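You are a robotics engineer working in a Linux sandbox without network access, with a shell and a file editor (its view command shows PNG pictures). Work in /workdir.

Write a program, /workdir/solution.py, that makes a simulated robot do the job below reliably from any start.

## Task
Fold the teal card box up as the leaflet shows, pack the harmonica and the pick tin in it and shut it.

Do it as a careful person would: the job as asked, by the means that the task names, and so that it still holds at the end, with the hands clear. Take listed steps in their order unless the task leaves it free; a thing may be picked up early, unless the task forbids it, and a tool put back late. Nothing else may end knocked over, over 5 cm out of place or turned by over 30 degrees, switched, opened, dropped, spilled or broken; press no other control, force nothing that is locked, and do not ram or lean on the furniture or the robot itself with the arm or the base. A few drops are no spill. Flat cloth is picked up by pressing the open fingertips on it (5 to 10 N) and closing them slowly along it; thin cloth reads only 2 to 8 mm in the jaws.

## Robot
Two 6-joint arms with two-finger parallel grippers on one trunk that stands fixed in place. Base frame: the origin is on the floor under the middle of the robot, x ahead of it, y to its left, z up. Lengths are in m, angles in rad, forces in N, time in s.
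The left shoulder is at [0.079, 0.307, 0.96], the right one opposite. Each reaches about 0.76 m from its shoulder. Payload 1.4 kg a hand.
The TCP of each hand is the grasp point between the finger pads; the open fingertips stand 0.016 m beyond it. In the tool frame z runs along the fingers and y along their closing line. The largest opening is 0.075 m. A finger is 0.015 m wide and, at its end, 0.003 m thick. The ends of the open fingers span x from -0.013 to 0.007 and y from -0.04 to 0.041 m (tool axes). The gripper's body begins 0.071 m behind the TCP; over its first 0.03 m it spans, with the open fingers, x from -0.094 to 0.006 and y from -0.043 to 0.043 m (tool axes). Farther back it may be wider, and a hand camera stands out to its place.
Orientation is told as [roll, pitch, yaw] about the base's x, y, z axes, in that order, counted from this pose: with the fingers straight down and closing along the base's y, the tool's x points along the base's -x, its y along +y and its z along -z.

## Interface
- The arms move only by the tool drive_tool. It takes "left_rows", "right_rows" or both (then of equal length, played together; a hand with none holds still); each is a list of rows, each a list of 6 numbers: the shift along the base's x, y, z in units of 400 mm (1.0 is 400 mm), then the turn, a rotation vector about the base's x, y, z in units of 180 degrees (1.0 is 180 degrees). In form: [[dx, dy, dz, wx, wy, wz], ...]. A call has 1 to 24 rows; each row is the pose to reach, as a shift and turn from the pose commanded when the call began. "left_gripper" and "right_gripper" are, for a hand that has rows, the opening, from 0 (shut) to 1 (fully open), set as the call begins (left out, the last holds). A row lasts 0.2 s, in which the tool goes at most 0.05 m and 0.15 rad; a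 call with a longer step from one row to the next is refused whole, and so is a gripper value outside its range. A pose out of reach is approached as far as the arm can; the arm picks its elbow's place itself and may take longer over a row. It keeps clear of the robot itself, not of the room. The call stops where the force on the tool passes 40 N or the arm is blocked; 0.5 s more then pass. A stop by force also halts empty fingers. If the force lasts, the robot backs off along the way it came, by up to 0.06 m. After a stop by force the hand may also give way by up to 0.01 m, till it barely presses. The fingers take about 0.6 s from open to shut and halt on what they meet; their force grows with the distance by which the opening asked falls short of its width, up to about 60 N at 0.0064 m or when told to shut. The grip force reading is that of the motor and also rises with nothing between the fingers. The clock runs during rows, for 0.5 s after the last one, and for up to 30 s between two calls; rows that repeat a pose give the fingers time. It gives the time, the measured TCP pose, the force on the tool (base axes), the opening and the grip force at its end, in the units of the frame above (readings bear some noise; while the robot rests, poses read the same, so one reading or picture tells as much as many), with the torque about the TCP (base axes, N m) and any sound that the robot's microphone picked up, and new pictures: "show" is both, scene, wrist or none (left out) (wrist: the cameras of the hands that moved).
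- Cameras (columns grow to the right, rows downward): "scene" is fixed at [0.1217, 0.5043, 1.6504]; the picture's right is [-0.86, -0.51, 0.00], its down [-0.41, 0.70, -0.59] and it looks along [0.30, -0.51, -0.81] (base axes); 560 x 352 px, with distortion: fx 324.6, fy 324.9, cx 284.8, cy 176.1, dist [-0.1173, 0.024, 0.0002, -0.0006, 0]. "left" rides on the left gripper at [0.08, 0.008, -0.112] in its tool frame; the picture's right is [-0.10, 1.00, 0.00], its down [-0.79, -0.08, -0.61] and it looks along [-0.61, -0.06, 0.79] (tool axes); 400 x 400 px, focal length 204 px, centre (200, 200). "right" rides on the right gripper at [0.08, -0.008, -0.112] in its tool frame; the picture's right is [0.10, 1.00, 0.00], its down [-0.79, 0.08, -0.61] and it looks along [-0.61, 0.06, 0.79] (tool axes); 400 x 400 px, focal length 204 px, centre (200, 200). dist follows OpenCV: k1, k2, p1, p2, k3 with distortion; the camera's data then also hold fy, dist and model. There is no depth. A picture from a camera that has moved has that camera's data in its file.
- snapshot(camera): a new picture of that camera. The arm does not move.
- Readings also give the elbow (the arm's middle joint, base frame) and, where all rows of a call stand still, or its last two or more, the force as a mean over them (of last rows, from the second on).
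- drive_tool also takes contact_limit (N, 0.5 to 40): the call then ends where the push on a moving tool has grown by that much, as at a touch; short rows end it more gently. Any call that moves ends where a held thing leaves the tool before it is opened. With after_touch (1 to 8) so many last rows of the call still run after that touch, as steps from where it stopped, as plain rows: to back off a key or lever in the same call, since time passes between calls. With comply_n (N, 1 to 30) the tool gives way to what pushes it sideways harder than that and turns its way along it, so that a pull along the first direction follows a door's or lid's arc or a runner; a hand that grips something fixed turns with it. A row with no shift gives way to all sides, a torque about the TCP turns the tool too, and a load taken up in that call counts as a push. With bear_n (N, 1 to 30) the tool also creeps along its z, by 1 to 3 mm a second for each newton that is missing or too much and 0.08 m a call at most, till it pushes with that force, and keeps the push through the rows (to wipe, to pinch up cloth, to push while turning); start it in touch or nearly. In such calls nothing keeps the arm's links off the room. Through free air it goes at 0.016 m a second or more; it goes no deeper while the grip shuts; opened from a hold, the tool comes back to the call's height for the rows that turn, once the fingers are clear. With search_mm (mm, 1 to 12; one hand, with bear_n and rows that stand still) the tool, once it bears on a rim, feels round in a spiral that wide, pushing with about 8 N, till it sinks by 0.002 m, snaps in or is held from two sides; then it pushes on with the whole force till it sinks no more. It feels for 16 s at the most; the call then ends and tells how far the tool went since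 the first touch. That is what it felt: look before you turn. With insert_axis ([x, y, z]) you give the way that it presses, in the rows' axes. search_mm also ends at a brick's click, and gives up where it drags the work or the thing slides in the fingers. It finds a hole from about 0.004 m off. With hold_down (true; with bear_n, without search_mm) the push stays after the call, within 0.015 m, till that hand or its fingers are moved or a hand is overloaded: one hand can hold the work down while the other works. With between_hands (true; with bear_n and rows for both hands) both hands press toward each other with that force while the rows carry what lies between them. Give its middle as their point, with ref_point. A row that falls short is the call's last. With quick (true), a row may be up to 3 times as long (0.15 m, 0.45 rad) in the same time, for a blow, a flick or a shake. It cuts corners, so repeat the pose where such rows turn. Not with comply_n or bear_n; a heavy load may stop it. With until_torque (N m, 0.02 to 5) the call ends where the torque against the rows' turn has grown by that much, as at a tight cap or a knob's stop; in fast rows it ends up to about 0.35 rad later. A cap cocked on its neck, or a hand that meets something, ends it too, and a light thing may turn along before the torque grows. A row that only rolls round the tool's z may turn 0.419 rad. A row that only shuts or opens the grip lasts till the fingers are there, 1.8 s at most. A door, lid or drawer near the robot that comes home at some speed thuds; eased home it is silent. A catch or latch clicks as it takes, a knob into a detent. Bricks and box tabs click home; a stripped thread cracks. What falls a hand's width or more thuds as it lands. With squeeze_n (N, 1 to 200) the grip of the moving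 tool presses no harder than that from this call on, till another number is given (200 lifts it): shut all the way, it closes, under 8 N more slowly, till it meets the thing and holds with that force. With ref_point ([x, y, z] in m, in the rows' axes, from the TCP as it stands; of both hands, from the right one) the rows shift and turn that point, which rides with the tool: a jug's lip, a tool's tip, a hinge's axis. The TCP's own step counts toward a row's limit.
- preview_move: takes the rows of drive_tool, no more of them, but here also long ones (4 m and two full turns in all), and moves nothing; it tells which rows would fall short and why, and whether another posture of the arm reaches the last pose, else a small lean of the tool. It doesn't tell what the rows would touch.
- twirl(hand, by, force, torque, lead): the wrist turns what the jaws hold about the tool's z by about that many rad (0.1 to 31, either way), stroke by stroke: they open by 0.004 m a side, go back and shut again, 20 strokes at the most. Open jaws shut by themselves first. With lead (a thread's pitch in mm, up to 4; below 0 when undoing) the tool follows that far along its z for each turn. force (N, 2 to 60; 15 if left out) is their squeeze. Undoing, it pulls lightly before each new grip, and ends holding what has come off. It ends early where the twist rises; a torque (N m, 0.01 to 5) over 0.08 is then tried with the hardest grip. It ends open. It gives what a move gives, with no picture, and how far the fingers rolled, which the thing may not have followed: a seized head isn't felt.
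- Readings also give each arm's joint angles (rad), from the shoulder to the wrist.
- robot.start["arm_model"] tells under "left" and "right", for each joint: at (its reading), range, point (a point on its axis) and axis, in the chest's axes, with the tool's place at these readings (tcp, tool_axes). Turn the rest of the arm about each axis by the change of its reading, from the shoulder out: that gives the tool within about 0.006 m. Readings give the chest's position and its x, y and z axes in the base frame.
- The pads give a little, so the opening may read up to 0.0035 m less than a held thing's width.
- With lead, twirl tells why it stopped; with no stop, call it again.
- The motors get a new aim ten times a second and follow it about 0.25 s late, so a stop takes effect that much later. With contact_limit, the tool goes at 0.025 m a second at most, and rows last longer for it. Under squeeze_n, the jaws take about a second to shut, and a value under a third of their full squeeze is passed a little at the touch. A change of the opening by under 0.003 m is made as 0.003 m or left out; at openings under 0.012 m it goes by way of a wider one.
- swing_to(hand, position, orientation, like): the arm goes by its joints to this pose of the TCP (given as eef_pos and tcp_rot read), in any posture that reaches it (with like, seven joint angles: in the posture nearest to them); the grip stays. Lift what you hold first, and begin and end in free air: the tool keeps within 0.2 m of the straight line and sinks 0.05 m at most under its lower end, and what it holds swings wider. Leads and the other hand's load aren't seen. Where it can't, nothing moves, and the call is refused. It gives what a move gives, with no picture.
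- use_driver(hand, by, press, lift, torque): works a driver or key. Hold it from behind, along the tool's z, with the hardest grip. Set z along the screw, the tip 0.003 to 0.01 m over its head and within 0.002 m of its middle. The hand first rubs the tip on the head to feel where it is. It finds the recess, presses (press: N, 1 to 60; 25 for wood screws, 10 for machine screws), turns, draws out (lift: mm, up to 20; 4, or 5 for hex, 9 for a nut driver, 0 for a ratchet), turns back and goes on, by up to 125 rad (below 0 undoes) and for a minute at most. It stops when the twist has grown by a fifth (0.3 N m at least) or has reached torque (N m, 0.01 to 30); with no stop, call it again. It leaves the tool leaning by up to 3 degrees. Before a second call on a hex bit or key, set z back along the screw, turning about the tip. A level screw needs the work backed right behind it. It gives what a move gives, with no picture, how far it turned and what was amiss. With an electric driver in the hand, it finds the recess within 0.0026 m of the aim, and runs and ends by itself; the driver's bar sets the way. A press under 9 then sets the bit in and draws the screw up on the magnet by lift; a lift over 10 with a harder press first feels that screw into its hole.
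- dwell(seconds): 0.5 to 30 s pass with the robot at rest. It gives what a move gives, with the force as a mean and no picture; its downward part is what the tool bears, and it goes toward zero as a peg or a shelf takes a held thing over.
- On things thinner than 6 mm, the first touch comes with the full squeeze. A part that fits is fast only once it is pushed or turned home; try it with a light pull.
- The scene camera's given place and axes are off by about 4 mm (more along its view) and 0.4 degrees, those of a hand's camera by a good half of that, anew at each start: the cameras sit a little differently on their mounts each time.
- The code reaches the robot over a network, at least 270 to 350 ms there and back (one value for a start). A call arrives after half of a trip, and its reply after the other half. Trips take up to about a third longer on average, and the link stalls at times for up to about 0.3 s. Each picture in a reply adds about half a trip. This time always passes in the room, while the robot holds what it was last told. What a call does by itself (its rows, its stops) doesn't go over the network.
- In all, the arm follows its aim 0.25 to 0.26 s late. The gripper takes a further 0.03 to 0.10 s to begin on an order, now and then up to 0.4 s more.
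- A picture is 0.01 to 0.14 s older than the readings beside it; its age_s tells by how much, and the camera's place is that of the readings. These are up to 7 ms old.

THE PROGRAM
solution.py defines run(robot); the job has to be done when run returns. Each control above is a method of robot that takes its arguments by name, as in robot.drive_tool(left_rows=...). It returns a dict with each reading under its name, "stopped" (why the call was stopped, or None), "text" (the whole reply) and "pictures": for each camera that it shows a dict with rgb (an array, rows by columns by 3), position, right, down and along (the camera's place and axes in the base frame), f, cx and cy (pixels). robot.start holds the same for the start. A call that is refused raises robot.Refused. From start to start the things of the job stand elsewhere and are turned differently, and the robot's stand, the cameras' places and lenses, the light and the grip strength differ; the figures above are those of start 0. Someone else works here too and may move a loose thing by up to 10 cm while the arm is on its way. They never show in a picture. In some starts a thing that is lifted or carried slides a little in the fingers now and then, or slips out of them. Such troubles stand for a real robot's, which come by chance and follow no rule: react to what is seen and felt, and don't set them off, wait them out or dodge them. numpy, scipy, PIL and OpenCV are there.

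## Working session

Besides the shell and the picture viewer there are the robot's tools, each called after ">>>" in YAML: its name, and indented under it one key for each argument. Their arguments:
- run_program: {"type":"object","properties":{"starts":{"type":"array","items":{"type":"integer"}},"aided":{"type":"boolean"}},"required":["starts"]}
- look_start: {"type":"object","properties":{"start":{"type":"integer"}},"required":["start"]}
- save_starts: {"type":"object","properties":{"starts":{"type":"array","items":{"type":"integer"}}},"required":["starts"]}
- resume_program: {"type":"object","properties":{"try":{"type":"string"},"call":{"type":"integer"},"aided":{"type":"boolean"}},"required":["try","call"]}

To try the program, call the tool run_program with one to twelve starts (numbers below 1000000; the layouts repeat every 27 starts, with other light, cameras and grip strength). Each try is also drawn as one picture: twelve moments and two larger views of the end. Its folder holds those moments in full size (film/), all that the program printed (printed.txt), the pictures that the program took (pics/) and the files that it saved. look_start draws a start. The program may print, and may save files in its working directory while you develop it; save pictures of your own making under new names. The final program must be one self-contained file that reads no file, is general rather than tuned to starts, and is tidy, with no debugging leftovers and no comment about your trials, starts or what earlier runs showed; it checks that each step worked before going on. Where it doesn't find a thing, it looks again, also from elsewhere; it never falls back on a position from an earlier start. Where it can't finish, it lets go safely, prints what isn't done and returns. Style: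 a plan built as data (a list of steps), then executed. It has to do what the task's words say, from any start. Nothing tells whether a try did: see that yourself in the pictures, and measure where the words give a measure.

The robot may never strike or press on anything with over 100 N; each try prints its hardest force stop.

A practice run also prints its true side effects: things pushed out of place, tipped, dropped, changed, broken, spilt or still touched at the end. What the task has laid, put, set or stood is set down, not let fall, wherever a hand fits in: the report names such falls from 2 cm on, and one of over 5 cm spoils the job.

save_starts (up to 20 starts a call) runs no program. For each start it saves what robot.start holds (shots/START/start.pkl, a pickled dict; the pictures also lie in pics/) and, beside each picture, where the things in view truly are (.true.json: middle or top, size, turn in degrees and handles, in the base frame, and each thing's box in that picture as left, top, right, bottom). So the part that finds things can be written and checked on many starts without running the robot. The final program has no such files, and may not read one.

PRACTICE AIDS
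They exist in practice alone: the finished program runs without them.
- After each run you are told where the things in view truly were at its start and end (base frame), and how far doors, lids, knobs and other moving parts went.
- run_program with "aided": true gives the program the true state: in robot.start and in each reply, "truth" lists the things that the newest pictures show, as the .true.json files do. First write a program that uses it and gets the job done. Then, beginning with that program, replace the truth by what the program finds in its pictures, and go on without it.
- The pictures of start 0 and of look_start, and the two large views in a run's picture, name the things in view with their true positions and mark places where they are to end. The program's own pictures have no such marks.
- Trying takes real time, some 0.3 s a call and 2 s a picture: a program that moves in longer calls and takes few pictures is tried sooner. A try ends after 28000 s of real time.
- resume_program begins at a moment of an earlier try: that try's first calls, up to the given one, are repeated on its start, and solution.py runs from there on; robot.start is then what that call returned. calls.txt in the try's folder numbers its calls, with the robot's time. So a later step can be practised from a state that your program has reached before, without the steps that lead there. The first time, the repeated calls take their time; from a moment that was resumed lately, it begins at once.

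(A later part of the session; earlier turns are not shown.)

```bash
cd /workdir; cat v/p1_*.py
```

```text
"""Folds the teal card box as its leaflet shows, packs the harmonica and the pick tin, and shuts it.

The box frame has its origin on the table under the middle of the box's base, X toward its right
side and Y toward its lid. The steps give their ways in that frame, in mm, degrees and N. All else
is in the robot's base frame, in m and rad.
"""
import re
from collections import namedtuple
from contextlib import suppress
from functools import partial

import cv2
import numpy as np
from scipy.ndimage import map_coordinates
from scipy.optimize import least_squares
from scipy.spatial.transform import Rotation

TABLE = 0.75
HANDS = ('left', 'right')
SIDE = {'left': -1, 'right': 1}
OTHER = {'left': 'right', 'right': 'left'}


class Hitch(Exception):
    """A step could not be carried through."""


# ---------------------------------------------------------------- geometry

def vec(values):
    return np.array(values, float)


def norm(v):
    return np.linalg.norm(v, axis=-1)


def unit(v):
    v = vec(v)
    return v / (norm(v)[..., None] + 1e-12)


def cos_sin(degrees):
    return np.cos(np.radians(degrees)), np.sin(np.radians(degrees))


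def wrap(angle, period=360):
    return (angle + period / 2) % period - period / 2


def turn(rotation_vector):
    return cv2.Rodrigues(vec(rotation_vector))[0]


def turn_of(rot):
    return Rotation.from_matrix(rot).as_rotvec()


def rot_x(degrees):
    return turn([np.radians(degrees), 0, 0])


def rot_y(degrees):
    return turn([0, np.radians(degrees), 0])


def rot_z(degrees):
    return turn([0, 0, np.radians(degrees)])


def leaning(toward, degrees):
    """The turn that tips the vertical toward a level direction."""
    return turn(unit([-toward[1], toward[0], 0]) * np.radians(degrees))


# ---------------------------------------------------------------- arms

JOINTS = [0, 1, 3, 4, 5, 6]
STIFFNESS = vec([80, 75, 75, 10.5, 10.3, 10.3])  # N m per rad
EASY_POSTURE = vec([0, 0.3, 1.6, 1.2, 1.57, 0])
LEAST_ELBOW_BEND = 0.72
MAX_OPENING = 0.075
DOWN = np.diag([-1.0, 1, -1])
TIP = vec([-0.002, 0, 0.016])
NO_FORCE = np.zeros(3)

# `spot`, a point in the tool's axes, is to be at `point` and to push with `force`.
Pose = namedtuple('Pose', 'point rot force spot', defaults=(NO_FORCE, TIP))


def fingertip(opening):
    """The tip of one finger at an opening from 0 to 1, whose sign picks the finger."""
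    return TIP + [0, opening * MAX_OPENING / 2, 0]


def about(pose, spot):
    """The same pose, told by another spot of the tool."""
    return pose._replace(point=pose.point + pose.rot @ (spot - pose.spot), spot=spot)


def between(a, b, share):
    a = about(a, b.spot)
    rot = turn(turn_of(b.rot @ a.rot.T) * share) @ a.rot
    return Pose(a.point + (b.point - a.point) * share, rot, a.force + (b.force - a.force) * share, b.spot)


def rows_needed(a, b, step, turn_step):
    push = norm(b.force - a.force)
    shift = max(norm(about(a, spot).point - about(b, spot).point) for spot in (b.spot, np.zeros(3)))
    angle = norm(turn_of(b.rot @ a.rot.T))
    return max(1, int(np.ceil(max((shift + push * 0.004) / step, (angle + push * 0.02) / turn_step))))


def read_pose(reading, hand):
    rot = Rotation.from_euler('xyz', reading[hand + '_tcp_rot']).as_matrix() @ DOWN
    return Pose(vec(reading[hand + '_eef_pos']), rot, spot=np.zeros(3))


def read_joints(reading, hand):
    return vec(reading[hand + '_joint angles'])[JOINTS]


class Arm:
    """One arm's kinematics, and what calibration has found out about it."""

    def __init__(self, model, chest):
        self.at = vec(model['at'])[JOINTS]
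        self.low, self.high = (vec(model['range'])[JOINTS] + [0.03, -0.03]).T
        self.low[2] = LEAST_ELBOW_BEND
        self.pivots = vec(model['point'])[JOINTS] + chest
        self.axes = unit(model['axis'])[JOINTS]
        self.tcp = vec(model['tcp']) + chest
        self.tool = Rotation.from_matrix(vec(model['tool_axes']).T).as_matrix()
        self.offset = np.zeros(6)  # true joint angles less their readings
        self.mount = np.zeros(3)  # the hand camera's true place less the given one

    def forward(self, joints, spot=np.zeros(3)):
        """The place of a spot of the tool, the tool's axes, and their Jacobian."""
        rot, shift, axes, pivots = np.eye(3), np.zeros(3), [], []
        for axis, pivot, angle in zip(self.axes, self.pivots, joints - self.at):
            axes.append(rot @ axis)
            pivots.append(rot @ pivot + shift)
            local = turn(axis * angle)
            rot, shift = rot @ local, shift + rot @ (pivot - local @ pivot)
        point = rot @ (self.tcp + self.tool @ spot) + shift
        return point, rot @ self.tool, np.r_[np.cross(axes, point - vec(pivots)).T, vec(axes).T]

    def solve(self, pose, joints=EASY_POSTURE):
        """Joint readings for a true pose, and by how much they miss it. The turn gives way first."""
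        weight = vec([1, 1, 1, 0.04, 0.04, 0.04])
        for _ in range(80):
            point, rot, jacobian = self.forward(joints + self.offset, pose.spot)
            error = np.r_[pose.point - point, turn_of(pose.rot @ rot.T)] * weight
            jacobian *= weight[:, None]
            for _ in range(3):
                step = np.linalg.solve(jacobian.T @ jacobian + 1e-5 * np.eye(6), jacobian.T @ error)
                blocked = ((joints <= self.low) & (step < 0)) | ((joints >= self.high) & (step > 0))
                if not blocked.any():
                    break
                jacobian[:, blocked] = 0
            if abs(step).max() < 2e-4:
                break
            joints = np.clip(joints + step * min(1, 0.25 / abs(step).max()), self.low, self.high)
        return joints, norm(error)

    def commands(self, poses, joints):
        """The TCP poses to command for true poses: they lead the soft joints by the force wanted."""
        result = []
        for pose in poses:
            joints, _ = self.solve(pose, np.clip(joints, self.low, self.high))
            lead = self.forward(joints, pose.spot)[2][:3].T @ pose.force / STIFFNESS
            point, rot, _ = self.forward(np.clip(joints + lead, self.low, self.high))
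            result.append(Pose(point, rot, spot=np.zeros(3)))
        return result

    def correction(self, joints, offset):
        """The turn and shift from where the hand is read to where it is."""
        (point, rot, _), (true_point, true_rot, _) = self.forward(joints), self.forward(joints + offset)
        change = true_rot @ rot.T
        return change, true_point - change @ point


class Hands:
    """Moves both hands along ways given by true poses."""

    def __init__(self, robot):
        self.robot, self.reading = robot, robot.start
        chest = vec(robot.start['chest position'])
        self.arm = {hand: Arm(robot.start['arm_model'][hand], chest) for hand in HANDS}
        self.command = {hand: read_pose(self.reading, hand) for hand in HANDS}
        self.aim = dict(self.command)
        self.adrift = set(HANDS)  # hands whose commanded pose is not known exactly
        self.clicks = 0

    def call(self, control, **arguments):
        self.reading = {**self.reading, **getattr(self.robot, control)(**arguments)}
        self.clicks += sum(line.count('click') for line in self.reading['text'].split('\n') if 'heard' in line)
        return self.reading

    def width(self, hand):
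        return self.reading[hand + '_width']

    def true_pose(self, hand, spot=TIP, reading=None):
        reading = reading or self.reading
        arm, pose = self.arm[hand], read_pose(reading, hand)
        change, shift = arm.correction(read_joints(reading, hand), arm.offset)
        return about(pose._replace(point=change @ pose.point + shift, rot=change @ pose.rot), spot)

    def swing(self, hand, pose):
        """Goes to a pose through free air; tells whether the robot would."""
        command, = self.arm[hand].commands([pose], EASY_POSTURE)
        angles = Rotation.from_matrix(command.rot @ DOWN).as_euler('xyz')
        try:
            self.call('swing_to', hand=hand, position=command.point.tolist(), orientation=angles.tolist())
        except self.robot.Refused:
            return False
        self.command[hand], self.aim[hand] = command, pose
        self.adrift.discard(hand)
        if self.reading['stopped']:
            self.lose_track()
        return not self.reading['stopped']

    def lose_track(self, hands=HANDS):
        """After a stop the pose commanded is only near the one read, until the hand next swings."""
        self.command.update({hand: read_pose(self.reading, hand) for hand in hands})
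        self.adrift.update(hands)

    def move(self, ways, grips=None, step=0.03, hold=0, carrying=False):
        """Takes each hand straight from pose to pose of its way, the hands keeping pace."""
        rows = {hand: [] for hand in ways}
        for index in range(max(map(len, ways.values()))):
            goals = {hand: way[min(index, len(way) - 1)] for hand, way in ways.items()}
            count = max(rows_needed(self.aim[hand], goal, step, 0.135) for hand, goal in goals.items())
            for hand, goal in goals.items():
                rows[hand] += [between(self.aim[hand], goal, (k + 1) / count) for k in range(count)]
            self.aim.update(goals)
        rows = {hand: poses + poses[-1:] * hold for hand, poses in rows.items()}
        options = {hand + '_gripper': float(opening) for hand, opening in (grips or {}).items()}
        rest = self.drive(rows, options)
        for again in range(0 if carrying else 4):
            # Card that gives way between the fingers reads as a thing lost; any other stop gets one more try.
            if rest and (not again or 'left the tool' in str(self.reading['stopped'])):
                rest = self.drive({hand: rows.get(hand, [self.aim[hand]] * rest)[-rest:] for hand in HANDS}, options)
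        if rest:
            self.aim = {hand: self.true_pose(hand) for hand in HANDS}
            raise Hitch(self.reading['stopped'] or 'a hand could not get there')

    def drive(self, rows, options):
        """Sends rows of true poses; returns how many of them a stop has left undone."""
        commands = {hand: self.arm[hand].commands(poses, read_joints(self.reading, hand))
                    for hand, poses in rows.items()}
        total = len(next(iter(rows.values())))
        queue, last = [], dict(self.command)
        for index in range(total):
            count = max(rows_needed(last[hand], commands[hand][index], 0.049, 0.148) for hand in rows)
            for k in range(count):
                queue.append((index, {hand: between(last[hand], commands[hand][index], (k + 1) / count)
                                      for hand in rows}))
            last = queue[-1][1]
        for first in range(0, len(queue), 23):
            batch = queue[first:first + 23]
            arguments = dict(options)
            for hand in rows:
                start = self.command[hand]
                arguments[hand + '_rows'] = [
                    np.r_[(row[hand].point - start.point) / 0.4, turn_of(row[hand].rot @ start.rot.T) / np.pi].tolist()
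                    for _, row in batch]
            reply = self.call('drive_tool', **arguments)
            self.command.update(batch[-1][1])
            if reply['stopped'] or 'hand out of reach' in reply['text']:
                self.lose_track(HANDS if reply['stopped'] else rows)
                row = re.search(r'(?:stopped in|the arm can:) row (\d+)', reply['text'])
                return total - batch[min(int(row[1]), len(batch)) - 1 if row else 0][0]
        return 0

    def grip(self, grips, hold=3):
        self.move({hand: [self.aim[hand]] for hand in grips}, grips, hold=hold)

    def steer(self, directions, most=10, beyond=np.inf):
        """Pushes harder or softer along directions until the hands are level with their aims."""
        for _ in range(4):
            ways = {}
            for hand, direction in directions.items():
                aim = self.aim[hand]
                short = (aim.point - self.true_pose(hand, aim.spot).point) @ direction
                if not -beyond < short < 0.0012:
                    along = direction @ self.arm[hand].forward(read_joints(self.reading, hand), aim.spot)[2][:3]
                    force = aim.force + direction * 0.9 * short / (along @ (along / STIFFNESS))
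                    ways[hand] = [aim._replace(force=force * min(1, most / norm(force)))]
            if not ways:
                break
            self.move(ways, hold=1)

    def settle(self, *hands):
        """Lets the next move start from where the fingertips have got to."""
        for hand in hands:
            self.aim[hand] = about(self.aim[hand], TIP)._replace(point=self.true_pose(hand).point)

    def risen(self, hand, height=0.08):
        """The way that eases a hand's push and takes it straight up."""
        pose = about(self.aim[hand], TIP)._replace(force=NO_FORCE)
        return [pose, pose._replace(point=np.r_[pose.point[:2], max(pose.point[2], TABLE + height)])]
```

```bash
cd /workdir; cat v/p4_*.py
```

```text
# ---------------------------------------------------------------- what the robot knows

def level_tool(heading):
    """Fingers straight down, the hand's camera standing out toward a heading."""
    c, s = cos_sin(heading)
    return vec([[c, s, 0], [s, -c, 0], [0, 0, -1]])


def tool(hand, lean=0, to=0, roll=0):
    """A hand's orientation in the box frame.

    Its camera stands toward the bearing `roll` and its wrist leans toward the bearing `to`.
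    Bearing 0 is the box's front, and 90 the hand's own side.
    """
    return leaning(rot_z(to * SIDE[hand]) @ [0, -1, 0], lean) @ level_tool(roll * SIDE[hand] - 90)


def on_table(xy, height=0):
    return vec([xy[0], xy[1], TABLE + height])


FACING = rot_z(-90)  # the box frame's axes when the box's front faces the robot
SURVEY = {hand: Pose(on_table((0.41, -0.2 * SIDE[hand]), 0.22), FACING @ tool(hand, 5, 0, 10)) for hand in HANDS}
ASIDE = {hand: Pose(on_table((0.32, -0.34 * SIDE[hand]), 0.18), DOWN) for hand in HANDS}
LOOKOUTS = [(0.41, 0.24, 10), (0.49, 0.22, 0), (0.4, 0.3, 50), (0.36, 0.15, -20), (0.4, 0.06, 0)]  # x, y, roll
# lean, to, roll, and the fingertips' place: ahead of the box, to the hand's side of it, above it
CALIBRATION = [(15, 40, 0, -40, 20, 95), (25, 70, 60, 0, 50, 75), (25, 60, 110, 0, 50, 65),
               (30, 90, 30, -40, 60, 105), (8, 40, 60, -40, 70, 65), (20, 20, -50, -50, 10, 75)]
PRESSED = TABLE - 0.001  # the height of TIP when the shut fingers press on the flat blank
# seen: the camera's pose that fits the view, if the blank lies as in the state
Sighting = namedtuple('Sighting', 'view state seen weight')


class Job(Hands):
    """The hands, together with what the cameras have shown of the box and the things."""

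    def __init__(self, robot):
        super().__init__(robot)
        self.box = None
        self.things = {}
        self.handled = set()  # things that may have rolled over in slipping
        self.bends = {}  # how far each side was last bent over
        self.scene_change = np.zeros(6)
        self.sightings = []
        self.touches = {}  # for each hand, a reading at which it pressed on the flat blank

    def angle(self, panel):
        return np.degrees(self.box[SLOT[panel]])

    def axes(self):
        return turn([0, 0, self.box[2]])

    def at(self, x, y, z, rot, force=NO_FORCE, spot=TIP):
        """The pose that is given in the box frame."""
        axes = self.axes()
        return Pose(on_table(self.box) + axes @ [x, y, z] / 1000, axes @ rot, axes @ force, spot)

    def in_box(self, point):
        return (point - on_table(self.box)) @ self.axes() * 1000

    def tip(self, hand, spot=TIP):
        return self.in_box(self.true_pose(hand, spot).point)

    def go(self, hand, *way, grip=None, **options):
        self.move({hand: way}, None if grip is None else {hand: grip}, **options)

    def corrected(self, view, offset, mount):
        """A hand camera's true pose, by its arm's joint offsets and its place on the mount."""
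        change, shift = self.arm[view.name].correction(read_joints(view.reading, view.name), offset)
        place = view.given.place + read_pose(view.reading, view.name).rot @ mount
        return Camera(change @ place + shift, change @ view.given.axes)

    def correct(self, view):
        if view.name == 'scene':
            shift, change = self.scene_change[:3], turn(self.scene_change[3:])
            view.camera = Camera(view.given.place + shift, change @ view.given.axes)
        else:
            view.camera = self.corrected(view, self.arm[view.name].offset, self.arm[view.name].mount)
        return view

    def view(self, camera):
        return self.correct(View(camera, self.call('snapshot', camera=camera)['pictures'][camera], self.reading))

    def survey(self):
        """Pictures of the whole table, from both hands and from the fixed camera."""
        for hand in HANDS:
            self.swing(hand, SURVEY[hand])
        self.grip(dict.fromkeys(HANDS, 0), hold=1)
        return [self.view(camera) for camera in (*HANDS, 'scene')]

    def near_blank(self, hand, ahead, aside, above):
        """A point near the middle of the blank as it was found, but within easy reach of both hands."""
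        centre = np.clip(self.box[:2], (0.41, -0.05), (0.45, 0.05))
        return on_table(centre + vec([ahead, -aside * SIDE[hand]]) / 1000, above / 1000)

    def calibration_views(self):
        views = []
        for hand in HANDS:
            self.swing(OTHER[hand], ASIDE[OTHER[hand]])
            for lean, to, roll, *place in CALIBRATION:
                if self.swing(hand, Pose(self.near_blank(hand, *place), FACING @ tool(hand, lean, to, roll))):
                    views.append(self.view(hand))
        self.swing('right', ASIDE['right'])
        return views + [self.view('scene')]

    def calibrate(self, views):
        """Calibrates the arms by views of the flat blank; tells the cameras of those that fit."""
        for rough in (True, False):
            self.sightings = []
            for view in map(self.correct, views):
                result = fit_camera(view, self.box, rough)
                if result.share > 0.7:
                    slack = np.repeat((1e-4, 1e-4) if view.name == 'scene' else (0.0016, 0.005), 3)
                    covariance = np.linalg.inv(result.information[-6:, -6:] * 4) + np.diag(slack ** 2)
                    weight = np.linalg.cholesky(np.linalg.inv(covariance)).T
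                    self.sightings.append(Sighting(view, result.state, result.cameras[0], weight))
            self.adjust()
        return [sighting.view.name for sighting in self.sightings if norm(self.sighting_error(sighting)) < 8]

    def sighting_error(self, sighting):
        view, state, seen, weight = sighting
        change, camera = turn([0, 0, self.box[2] - state[2]]), self.correct(view).camera
        place, axes = change @ (seen.place - on_table(state)) + on_table(self.box), change @ seen.axes
        shift = camera.place - place + (camera.axes[:, 2] - axes[:, 2]) * view.lever()
        return weight @ np.r_[shift, turn_of(camera.axes @ axes.T)]

    def adjust(self):
        """Finds the arms' joint offsets and the flat blank's place that fit all sightings and touches."""
        start = self.box[:3].copy()
        spread = np.r_[0.05, 0.05, 0.1, ([0.025] * 6 + [0.0025] * 3) * 2, [0.003] * 3, [0.005] * 3]

        def adopt(unknowns):
            self.box[:3] = start + unknowns[:3]
            for hand, part in zip(HANDS, unknowns[3:21].reshape(2, 9)):
                self.arm[hand].offset, self.arm[hand].mount = part[:6], part[6:]
            self.scene_change = unknowns[21:]

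        def misfit(unknowns):
            adopt(unknowns)
            heights = vec([self.true_pose(hand, reading=reading).point[2] for hand, reading in self.touches.items()])
            return np.concatenate([unknowns / spread, (heights - PRESSED) / 0.0005,
                                   *map(self.sighting_error, self.sightings)])

        adopt(least_squares(misfit, np.zeros(len(spread)), x_scale=0.01, loss='soft_l1', f_scale=2).x)
        self.aim = {hand: self.true_pose(hand) for hand in HANDS}

    def step_aside(self, hand):
        self.go(hand, self.risen(hand, 0.13)[1], ASIDE[hand], step=0.045)

    def stand_back(self, ahead):
        """Takes both hands to where their cameras see the box from either side."""
        centre = np.clip(self.box[:2], (0.36, -0.1), (0.45, 0.1))
        poses = {hand: Pose(on_table(centre + (ahead, 0) - SIDE[hand] * vec([0.03, 0.09]), 0.18),
                            FACING @ tool(hand, 25, 80, 70)) for hand in HANDS}
        with suppress(Hitch):
            self.move({hand: [self.risen(hand, 0.11)[1], poses[hand]] for hand in HANDS}, dict.fromkeys(HANDS, 0),
                      step=0.045, hold=1)
        for hand in sorted(self.adrift):
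            self.swing(hand, poses[hand])

    def look(self, outcomes=()):
        """Finds the box again and sees which of some outcomes, each a set of angles, has come about."""
        for ahead, span, turns in ((0.03, 0.05, range(-12, 13, 3)), (0.0, 0.2, range(-60, 61, 4)),
                                   (0.06, 0.25, range(-180, 180, 4))):
            self.stand_back(ahead)
            views = [self.view(camera) for camera in HANDS]
            if self.track(views, outcomes, span, turns) > 0.75:
                return
        raise Hitch('the box cannot be made out')

    def track(self, views, outcomes, span, turns):
        result = recognise(views, self.box, outcomes, span, turns)
        if result.share > 0.75:
            self.box = result.state
        return result.share

    def sight_error(self, hand):
        """By how much a hand, as its camera sees the box from there, is off its reckoned place by the box."""
        view, tip = self.view(hand), self.true_pose(hand).point
        result = fit_camera(view, self.box, True)
        seen = result.cameras[0].place + result.cameras[0].axes @ view.camera.axes.T @ (tip - view.camera.place)
        error = (seen - on_table(result.state)) @ turn([0, 0, result.state[2]]) * 1000 - self.in_box(tip)
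        return error * (result.share > 0.7 and norm(error) < 15)

    def spot(self, name, hand, centre, span):
        view, looks = self.view(hand), KINDS[name].looks
        for look in looks if name in self.handled else looks[:1]:
            score, thing = spot_thing(view, look, centre, span)
            if score > look.least_score:
                self.things[name] = thing
                return True
        return False

    def find(self, name, near=None):
        """Looks for a thing: from where its hand is, if it should lie near, and then from elsewhere."""
        own = KINDS[name].hand
        if near is not None and self.spot(name, own, near.xy, 0.12):
            return
        for hand in (own, OTHER[own]):
            self.step_aside(OTHER[hand])
            self.go(hand, self.risen(hand, 0.18)[1], grip=0)
            for x, y, roll in LOOKOUTS:
                point = on_table((x, -y * SIDE[hand]), 0.2)
                if (self.swing(hand, Pose(point, FACING @ tool(hand, 10, 20, roll)))
                        and self.spot(name, hand, vec([0.45, -0.2 * SIDE[hand]]), 0.28)):
                    return
        self.things.pop(name, None)
        raise Hitch(f'the {name} is not to be seen')

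    def whereabouts(self, name):
        if name not in self.things:
            self.find(name)
        return self.things[name]

    def let_go(self):
        """Eases off, opens the fingers and takes both hands up."""
        for attempt in (partial(self.move, {hand: self.risen(hand)[:1] for hand in HANDS}),
                        partial(self.grip, {hand: min(1, self.width(hand) / MAX_OPENING + 0.35) for hand in HANDS}),
                        partial(self.move, {hand: self.risen(hand, 0.13) for hand in HANDS})):
            try:
                attempt()
            except (Hitch, self.robot.Refused):
                self.adrift.update(HANDS)
```

```bash
cd /workdir; sed -n 1,330p v/p5_*.py
```

```text
# ---------------------------------------------------------------- laying the blank in place

WORK_PLACE = vec([0.412, 0, -np.pi / 2])  # while the walls are folded
LID_PLACE = vec([0.365, 0, -np.pi / 2])  # while the lid's edges are folded and the box is packed
SHUT_PLACE = vec([0.385, -0.02, 0])  # while the lid is shut
PRESS_SPOTS = [vec([side * x, y, 0]) / 1000 for side in (-1, 1)
               for x, y in ((111, -82), (110, 80), (99, 164), (55, -135), (45, 226))]


def find_blank(job):
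    views = job.survey()
    guesses = [search(views, flat_blank(0.45, 0, 0), 0.25, range(yaw, yaw + 60, 4)) for yaw in range(0, 360, 60)]
    job.box = max(guesses, key=lambda guess: sum(fit_camera(view, guess, True).merit for view in views))
    names = job.calibrate(views + job.calibration_views())
    if min(map(names.count, HANDS)) < 4:
        job.box = None


def feel_blank(job):
    """Presses on the flat blank, since pictures alone tell the fingertips' height only roughly."""
    def at(hand, height, force=0):
        return Pose(job.near_blank(hand, 0, 55, height), FACING @ tool(hand, 18, 90), vec([0, 0, -force]))

    job.move({hand: [at(hand, 90), at(hand, 25)] for hand in HANDS}, dict.fromkeys(HANDS, 0), step=0.045)
    job.move({hand: [at(hand, 0), at(hand, 0, 12)] for hand in HANDS}, step=0.012, hold=2)
    job.touches = {hand: job.reading for hand in HANDS if abs(job.true_pose(hand).point[2] - PRESSED) < 0.016}
    job.move({hand: job.risen(hand) for hand in HANDS})
    job.adjust()


def on_blank(place, point):
    return on_table(place) + turn([0, 0, place[2]]) @ point


def next_place(place, share=1):
    """Where one stroke, or a share of it, takes the blank on its way to the work place."""
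    middle = on_blank(place, BLANK_MIDDLE)
    middle = middle + (on_blank(WORK_PLACE, BLANK_MIDDLE) - middle) * share
    yaw = place[2] + np.clip(wrap(WORK_PLACE[2] - place[2], 2 * np.pi), -0.75, 0.75) * share
    return np.r_[(middle - turn([0, 0, yaw]) @ BLANK_MIDDLE)[:2], yaw]


def to_shoulder(hand, point):
    return vec([0.06, -0.3 * SIDE[hand]]) - point[:2]


def heading_of(direction):
    return np.degrees(np.arctan2(direction[1], direction[0]))


def reaching(hand, point, force=NO_FORCE):
    """A fingertip pose that comes easily to an arm."""
    toward = to_shoulder(hand, point)
    lean = np.interp(norm(toward), (0.35, 0.58), (15, 33))
    return Pose(point, leaning(toward, lean) @ level_tool(heading_of(toward)), force)


def plan_stroke(place):
    """The two fingertips' tracks for the longest stroke that both arms can make."""
    for share in (1.2, 1, 0.8, 0.6, 0.4, 0.25):
        places = [next_place(place, share * k / 4) for k in range(5)]
        tracks = [vec([on_blank(p, spot) for p in places]) for spot in PRESS_SPOTS]
        usable = {hand: [track for track in tracks if track[:, 0].min() > 0.305 and norm(track[-1] - track[0]) < 0.15
                         and max(norm(to_shoulder(hand, point)) for point in track) < 0.575] for hand in HANDS}
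        pairs = [(left, right) for left in usable['left'] for right in usable['right']
                 if (left - right)[:, 1].min() > 0.11 and norm(left - right).min() > 0.17]
        if pairs:
            return dict(zip(HANDS, max(pairs, key=lambda pair: (pair[0] - pair[1])[:, 1].min())))
    raise Hitch('the blank is out of reach')


def slide_blank(job):
    """Slides the blank toward the work place under two fingertips pressed on its small panels."""
    tracks, press = plan_stroke(job.box[:3]), vec([0, 0, -5])
    for hand, track in tracks.items():
        tracks[hand] = track - unit(track[1] - track[0]) * min(0.008, 0.1 * norm(track[-1] - track[0]))
    job.move({hand: [reaching(hand, track[0] + [0, 0, z]) for z in (0.06, 0.01)] for hand, track in tracks.items()},
             dict.fromkeys(HANDS, 0), step=0.045)
    job.move({hand: [reaching(hand, track[0], press)] for hand, track in tracks.items()}, step=0.007)
    job.move({hand: [reaching(hand, b, press + 2.5 * unit(b - a)) for a, b in zip(track, track[1:])]
              for hand, track in tracks.items()}, step=0.015)
    job.settle(*HANDS)
    before, after = vec([tracks[hand][0] for hand in HANDS]), vec([job.aim[hand].point for hand in HANDS])
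    job.move({hand: job.risen(hand, 0.05) for hand in HANDS})
    change = 0.8 * wrap(heading_of(after[0] - after[1]) - heading_of(before[0] - before[1]))
    centre = before.mean(0) + 0.8 * (after - before).mean(0) + rot_z(change) @ (on_table(job.box) - before.mean(0))
    job.box[:3] = centre[0], centre[1], job.box[2] + np.radians(change)


def lies_at(job, place, shift=0.014, degrees=5):
    return norm(job.box[:2] - place[:2]) < shift and abs(wrap(np.degrees(job.box[2] - place[2]))) < degrees


# ---------------------------------------------------------------- the walls

SHUT_EAR = 74


def pressing(job, x, y, force, rot):
    """The way down onto the flat card, to hold it there."""
    return [job.at(x, y, z, rot) for z in (75, 14, 0)] + [job.at(x, y, 0, rot, (0, 0, -force))]


def shift_box(job, place):
    """Slides the open box back to a place under two fingertips pressed on its base."""
    def ways():
        return {hand: pressing(job, SIDE[hand] * 54, 0, 5, tool(hand, 20, 90)) for hand in HANDS}

    job.move(ways(), dict.fromkeys(HANDS, 0))
    start = job.box[:3].copy()
    change = np.r_[place[:2] - start[:2], wrap(place[2] - start[2], 2 * np.pi)]
    for share in (0.5, 1.05):
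        job.box[:3] = start + change * share
        job.move({hand: way[-1:] for hand, way in ways().items()}, step=0.015)
    job.settle(*HANDS)
    job.move({hand: job.risen(hand) for hand in HANDS})


def either(panels, *angles):
    return [dict(zip(panels, np.atleast_1d(option))) for option in angles]


def fold_side(job, hand):
    """Pries a side's edge off the table, gets under it and folds it well over, as card springs back."""
    side, other, panel = SIDE[hand], OTHER[hand], hand + ' side'
    finger, start = fingertip(-side * 0.5), job.angle(hand + ' side')

    def at(x, z, lean, outward=0, upward=0):
        return job.at(side * x, 0, z, tool(hand, lean, 90), (side * outward, 0, upward), finger)

    def arc(angle, radius, lean, along=0, inward=0):
        c, s = cos_sin(angle)
        return at(86.5 + radius * c, radius * s, lean, -inward * c - along * s, along * c - inward * s)

    job.move({other: pressing(job, -side * 20, 0, 17, tool(other, 25, 80)), hand: [at(150, 70, 12), at(148, 25, 12)]},
             {other: 0, hand: 0.5})
    if start < 9:
        job.go(hand, at(147, 8, 8), at(146, 0, 8), at(146, 0, 8, 0, -7), step=0.02)
        held_at = job.true_pose(other).point
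        job.go(hand, at(132, 0, 8, -13, -7), step=0.012)
        job.go(hand, arc(5, 45, 8, 3, 13), arc(15, 45, 8, 4.5, 13), arc(28, 45, 8, 5.5, 13), step=0.025)
        for lift in (7, 8.5, 10):
            if job.tip(hand, finger)[2] < 22:
                job.go(hand, arc(28, 45, 8, lift, 13))
        job.box[:2] += (job.true_pose(other).point - held_at)[:2]  # the prying has slid the blank a little
        job.go(hand, arc(25, 47, 8), at(150, 30, 15))
    job.go(hand, at(149, 10, 25), at(148, 0, 25), at(146, 0, 25, 0, -3), at(130, 0, 25, -4, -2), step=0.015)
    job.go(hand, arc(15, 44, 25, 2.5, 4), arc(30, 44, 35, 2.5, 2), arc(50, 43, 40, 2.5), step=0.02)
    end = job.bends[panel] = min(168, job.bends[panel] + (87 - start) / 0.7) if start > 74 else 160
    job.go(hand, *[arc(angle, radius, 40, 2.5)
                   for angle, radius in ((70, 41), (90, 39), (110, 38), (130, 38), (end, 38))])
    job.steer({hand: unit(job.aim[hand].force)})
    job.grip({hand: 0.5}, hold=8)
    job.go(hand, arc(125, 40, 40), arc(95, 40, 40), arc(70, 43, 40), at(130, 45, 35), at(135, 85, 25))
    job.go(other, *job.risen(other))


def fold_ear(job, hand, ear):
    """Takes an ear between the fingers and swings it well past square."""
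    side, end = SIDE[hand], -1 if 'front' in ear else 1
    hinge, start = 86.5 + 22 / np.tan(np.radians(job.angle(hand + ' side'))), job.angle(ear)

    def at(angle, z=22, hand_angle=None):
        c, s = cos_sin(angle)
        hand_angle = angle if hand_angle is None else hand_angle
        lean = np.interp(hand_angle, (20, 60), (0, 20)) if end < 0 else np.interp(hand_angle, (100, 150), (24, 0))
        rot = rot_z(side * end * hand_angle) @ rot_x(end * lean) @ tool(hand, roll=90 - 90 * end)
        return job.at(side * (hinge - 36 * s), end * (53.3 + 36 * c), z, rot)

    first = max(start, 22) if end < 0 else start
    job.go(hand, at(start, 80, first), at(start, 22, first), grip=0.6)
    job.go(hand, at(first), grip=0.07, hold=2)
    job.go(hand, *[at(angle) for angle in np.linspace(first, 150, 7)[1:]])
    job.grip({hand: 0}, hold=10)
    job.go(hand, *[at(angle) for angle in np.linspace(150, 92, 4)[1:]], grip=0.15)
    job.go(hand, at(92, 80), grip=0.4)


def ears_of(hand):
    return hand + ' front ear', hand + ' back ear'


EARS = [ear for hand in HANDS for ear in ears_of(hand)]


def fold_ears(job):
    """Folds in one side's ears that are still out; tells how all four should then stand."""
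    out = {hand: [ear for ear in ears_of(hand) if job.angle(ear) < SHUT_EAR] for hand in HANDS}
    hand = max(HANDS, key=lambda hand: len(out[hand]))
    other = OTHER[hand]
    job.go(other, *pressing(job, SIDE[other] * 50, -16, 14, tool(other, 18, 90)), grip=0)
    for ear in out[hand]:
        fold_ear(job, hand, ear)
    job.go(other, *job.risen(other))
    return [{ear: 85 if ear in out[hand] else job.angle(ear) for ear in EARS}]


def tilt_box(job, wall, grasp, angles, slide, place):
    """Holds the box by both sides and tilts it over a wall, so that the table folds that wall up."""
    y, depth, lean = grasp

    def on_side(hand, radius):
        angle = job.angle(hand + ' side')
        c, s = cos_sin(angle)
        rot = rot_y(SIDE[hand] * (90 - angle)) @ rot_x(lean) @ tool(hand)
        return job.at(SIDE[hand] * (86.5 + radius * c), y, radius * s, rot)

    job.move({hand: [on_side(hand, 90), on_side(hand, depth)] for hand in HANDS}, dict.fromkeys(HANDS, 0.4))
    job.grip(dict.fromkeys(HANDS, 0), hold=4)
    held, axes = dict(job.aim), job.axes()
    crease = on_blank(job.box, vec([*PANELS[wall].crease, 0]) / 1000)

    def tilted(hand, angle):
        change = turn(axes[:, 0] * np.radians(angle) * -PANELS[wall].axis[0])
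        shift = axes @ [0, -slide * min(1, 1.5 * angle / angles[-1]), 5] / 1000
        return Pose(crease + shift + change @ (held[hand].point - crease), change @ held[hand].rot)

    job.move({hand: [tilted(hand, angle) for angle in angles] for hand in HANDS}, hold=8, carrying=True)
    back = {hand: [tilted(hand, angle) for angle in angles[-3:0:-1]] for hand in HANDS}
    job.box = refolded(np.r_[place, job.box[3:]], {hand + ' side': 89 for hand in HANDS})
    job.move({hand: back[hand] + [on_side(hand, depth + 4), on_side(hand, depth)] for hand in HANDS}, carrying=True)
    job.grip(dict.fromkeys(HANDS, 0.4))
    job.move({hand: [on_side(hand, 90)] for hand in HANDS})


def start_front_wall(job):
    tilt_box(job, 'front wall', (-8, 14, -8), (5, 15, 25, 35, 45, 52), 0, WORK_PLACE)


FRONT = ['front wall', 'wall top', 'inner wall']
ROLL_X, ROLL_OPENING = 21, 0.72
CREASED = either(FRONT, (52, 42, 8), (52, 38, 28), (45, 5, 5))
LEVEL = (90, 75, 15)  # the angles at which the inner wall lies level over the ears


def on_inner_wall(job, angles, force=0, gap=0, opening=ROLL_OPENING):
    """The right hand with one finger on the inner wall's outer face, the other out in front."""
    slopes = np.cumsum(angles)
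    y, z = vec(cos_sin(slopes)) @ [47.3, 6.7, 36]
    inward = vec(cos_sin(slopes[-1])[::-1])
    tilt, lean = np.interp(slopes[-1], (150, 185), (24, 0)), np.interp(slopes[-1], (150, 200), (30, 24))
    return job.at(ROLL_X, *[-56.5 - y, z] - (1 + gap) * inward, rot_x(tilt) @ tool('right', lean, 90, 90),
                  (0, *force * inward), fingertip(-opening))


def push_inner_wall(job):
    """Holds the base, raises the front wall and pushes the inner wall over until it is about level."""
    rot, angles = tool('right', 42, 88, 90), vec([job.angle(panel) for panel in FRONT])

    def arc(angle, radius, force=0, spot=TIP):
        c, s = cos_sin(angle)
        return job.at(ROLL_X, -56.5 - radius * c, radius * s, rot, (0, force * s, force * c), spot)

    job.move({'left': pressing(job, -32, 20, 18, tool('left', 24, 100, 58)),
              'right': [job.at(90, -150, 115, rot), job.at(ROLL_X, -168, 95, rot)]}, dict.fromkeys(HANDS, 0))
    if sum(angles) < 60:
        job.go('right', job.at(ROLL_X, -166, 16, rot), arc(14, 98, 2), arc(30, 92, 3), arc(50, 88, 2), arc(70, 88, 1),
               arc(80, 90, 1), step=0.025)
        job.go('right', arc(78, 90, spot=fingertip(-ROLL_OPENING)), grip=ROLL_OPENING)
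        angles = vec([72, 5, 5])
    upright = [90, *angles[1:]]
    job.go('right', on_inner_wall(job, angles, gap=5), grip=ROLL_OPENING)
    job.go('right', *[on_inner_wall(job, way, 1) for way in np.linspace(angles, upright, 3)],
           *[on_inner_wall(job, way, 3.5) for way in np.linspace(upright, LEVEL, 6)[1:]], step=0.01, hold=1)


def crease_and_leave(job):
    """Presses the wall top's crease in and lets the wall spring back; tells how it may then stand."""
    job.go('right', on_inner_wall(job, LEVEL, 13), step=0.01, hold=4)
    job.go('right', on_inner_wall(job, LEVEL), on_inner_wall(job, (90, 50, 5)), on_inner_wall(job, (65, 45, 5), gap=8))
    job.go('right', *job.risen('right', 0.12))
    job.go('left', *job.risen('left'))
    return CREASED


def crease_wall_top(job):
    push_inner_wall(job)
    return crease_and_leave(job)


def press_tabs_home(job):
    """The right hand's pinch holds the tabs over their slots, and eases while the left presses on the wall top."""
    rot, clicks = tool('left', 35, 90), job.clicks
    for shift in (4, 11, -3):
        job.grip({'right': 0})
        y = job.tip('right')[1] + shift
        job.go('left', *[job.at(x, y, z, rot) for x, z in ((-76, 72), (-62, 56), (-62, 49))], step=0.02)
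        for force in (10, 22):
            if job.tip('left')[2] > 41:
                job.go('left', job.at(-62, y, 48, rot, (0, 0, -force)), step=0.015, hold=2)
        job.grip({'right': 0.165})
        job.go('left', job.at(-62, y, 48, rot), job.at(-76, y, 72, rot))
        if job.clicks > clicks:
            break


def lock_front_wall(job):
    """Rolls the inner wall down over the ears, pinches it to the front wall and presses its tabs home."""
    beside = job.at(-130, -30, 110, tool('left', 35, 90))
    if is_standing(job.box):
        job.go('left', beside, grip=0)
        take_front_wall(job, 'right', ROLL_X, 24)
    else:
        push_inner_wall(job)
        if job.tip('right', fingertip(-ROLL_OPENING))[2] > 55:
            return crease_and_leave(job)
        holding = tool('left', 24, 100, 58)
        job.go('left', job.at(-32, 20, 0, holding), job.at(-42, 22, 14, holding), job.at(-72, 22, 58, holding), beside)
        for fold, force, opening in ((10, 7, 0.68), (25, 7, 0.6), (42, 6, 0.5), (55, 5, 0.4), (70, 4, 0.28)):
            pose = on_inner_wall(job, (90, 92, fold), opening=opening)
            job.go('right', pose._replace(force=vec([0, 0, -force])), grip=opening, hold=2)
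        pose = on_inner_wall(job, (90, 92, 85), opening=0.14)
        job.go('right', pose._replace(force=vec([0, 0, -3])), grip=0, hold=4)
    if job.width('right') > 0.005:
        press_tabs_home(job)
    job.go('right', job.aim['right']._replace(force=NO_FORCE))
    job.grip({'right': 1})
    job.go('right', *job.risen('right', 0.09))


def start_back_wall(job):
    """Folds the back wall up, and presses down the inner wall, which the tilt can lift a little."""
    tilt_box(job, 'back wall', (25, 20, 53), (7, 16, 26, 36, 46, 56, 66), 45, LID_PLACE)
    for way in (((75, 0), (56, 0), (49, 0)), ((48, 15),), ((48, 0), (75, 0))):
        job.move({hand: [job.at(SIDE[hand] * 56, -53, z, tool(hand, 25, 90), (0, 0, -force)) for z, force in way]
                  for hand in HANDS}, dict.fromkeys(HANDS, 0), step=0.02, hold=1)
```

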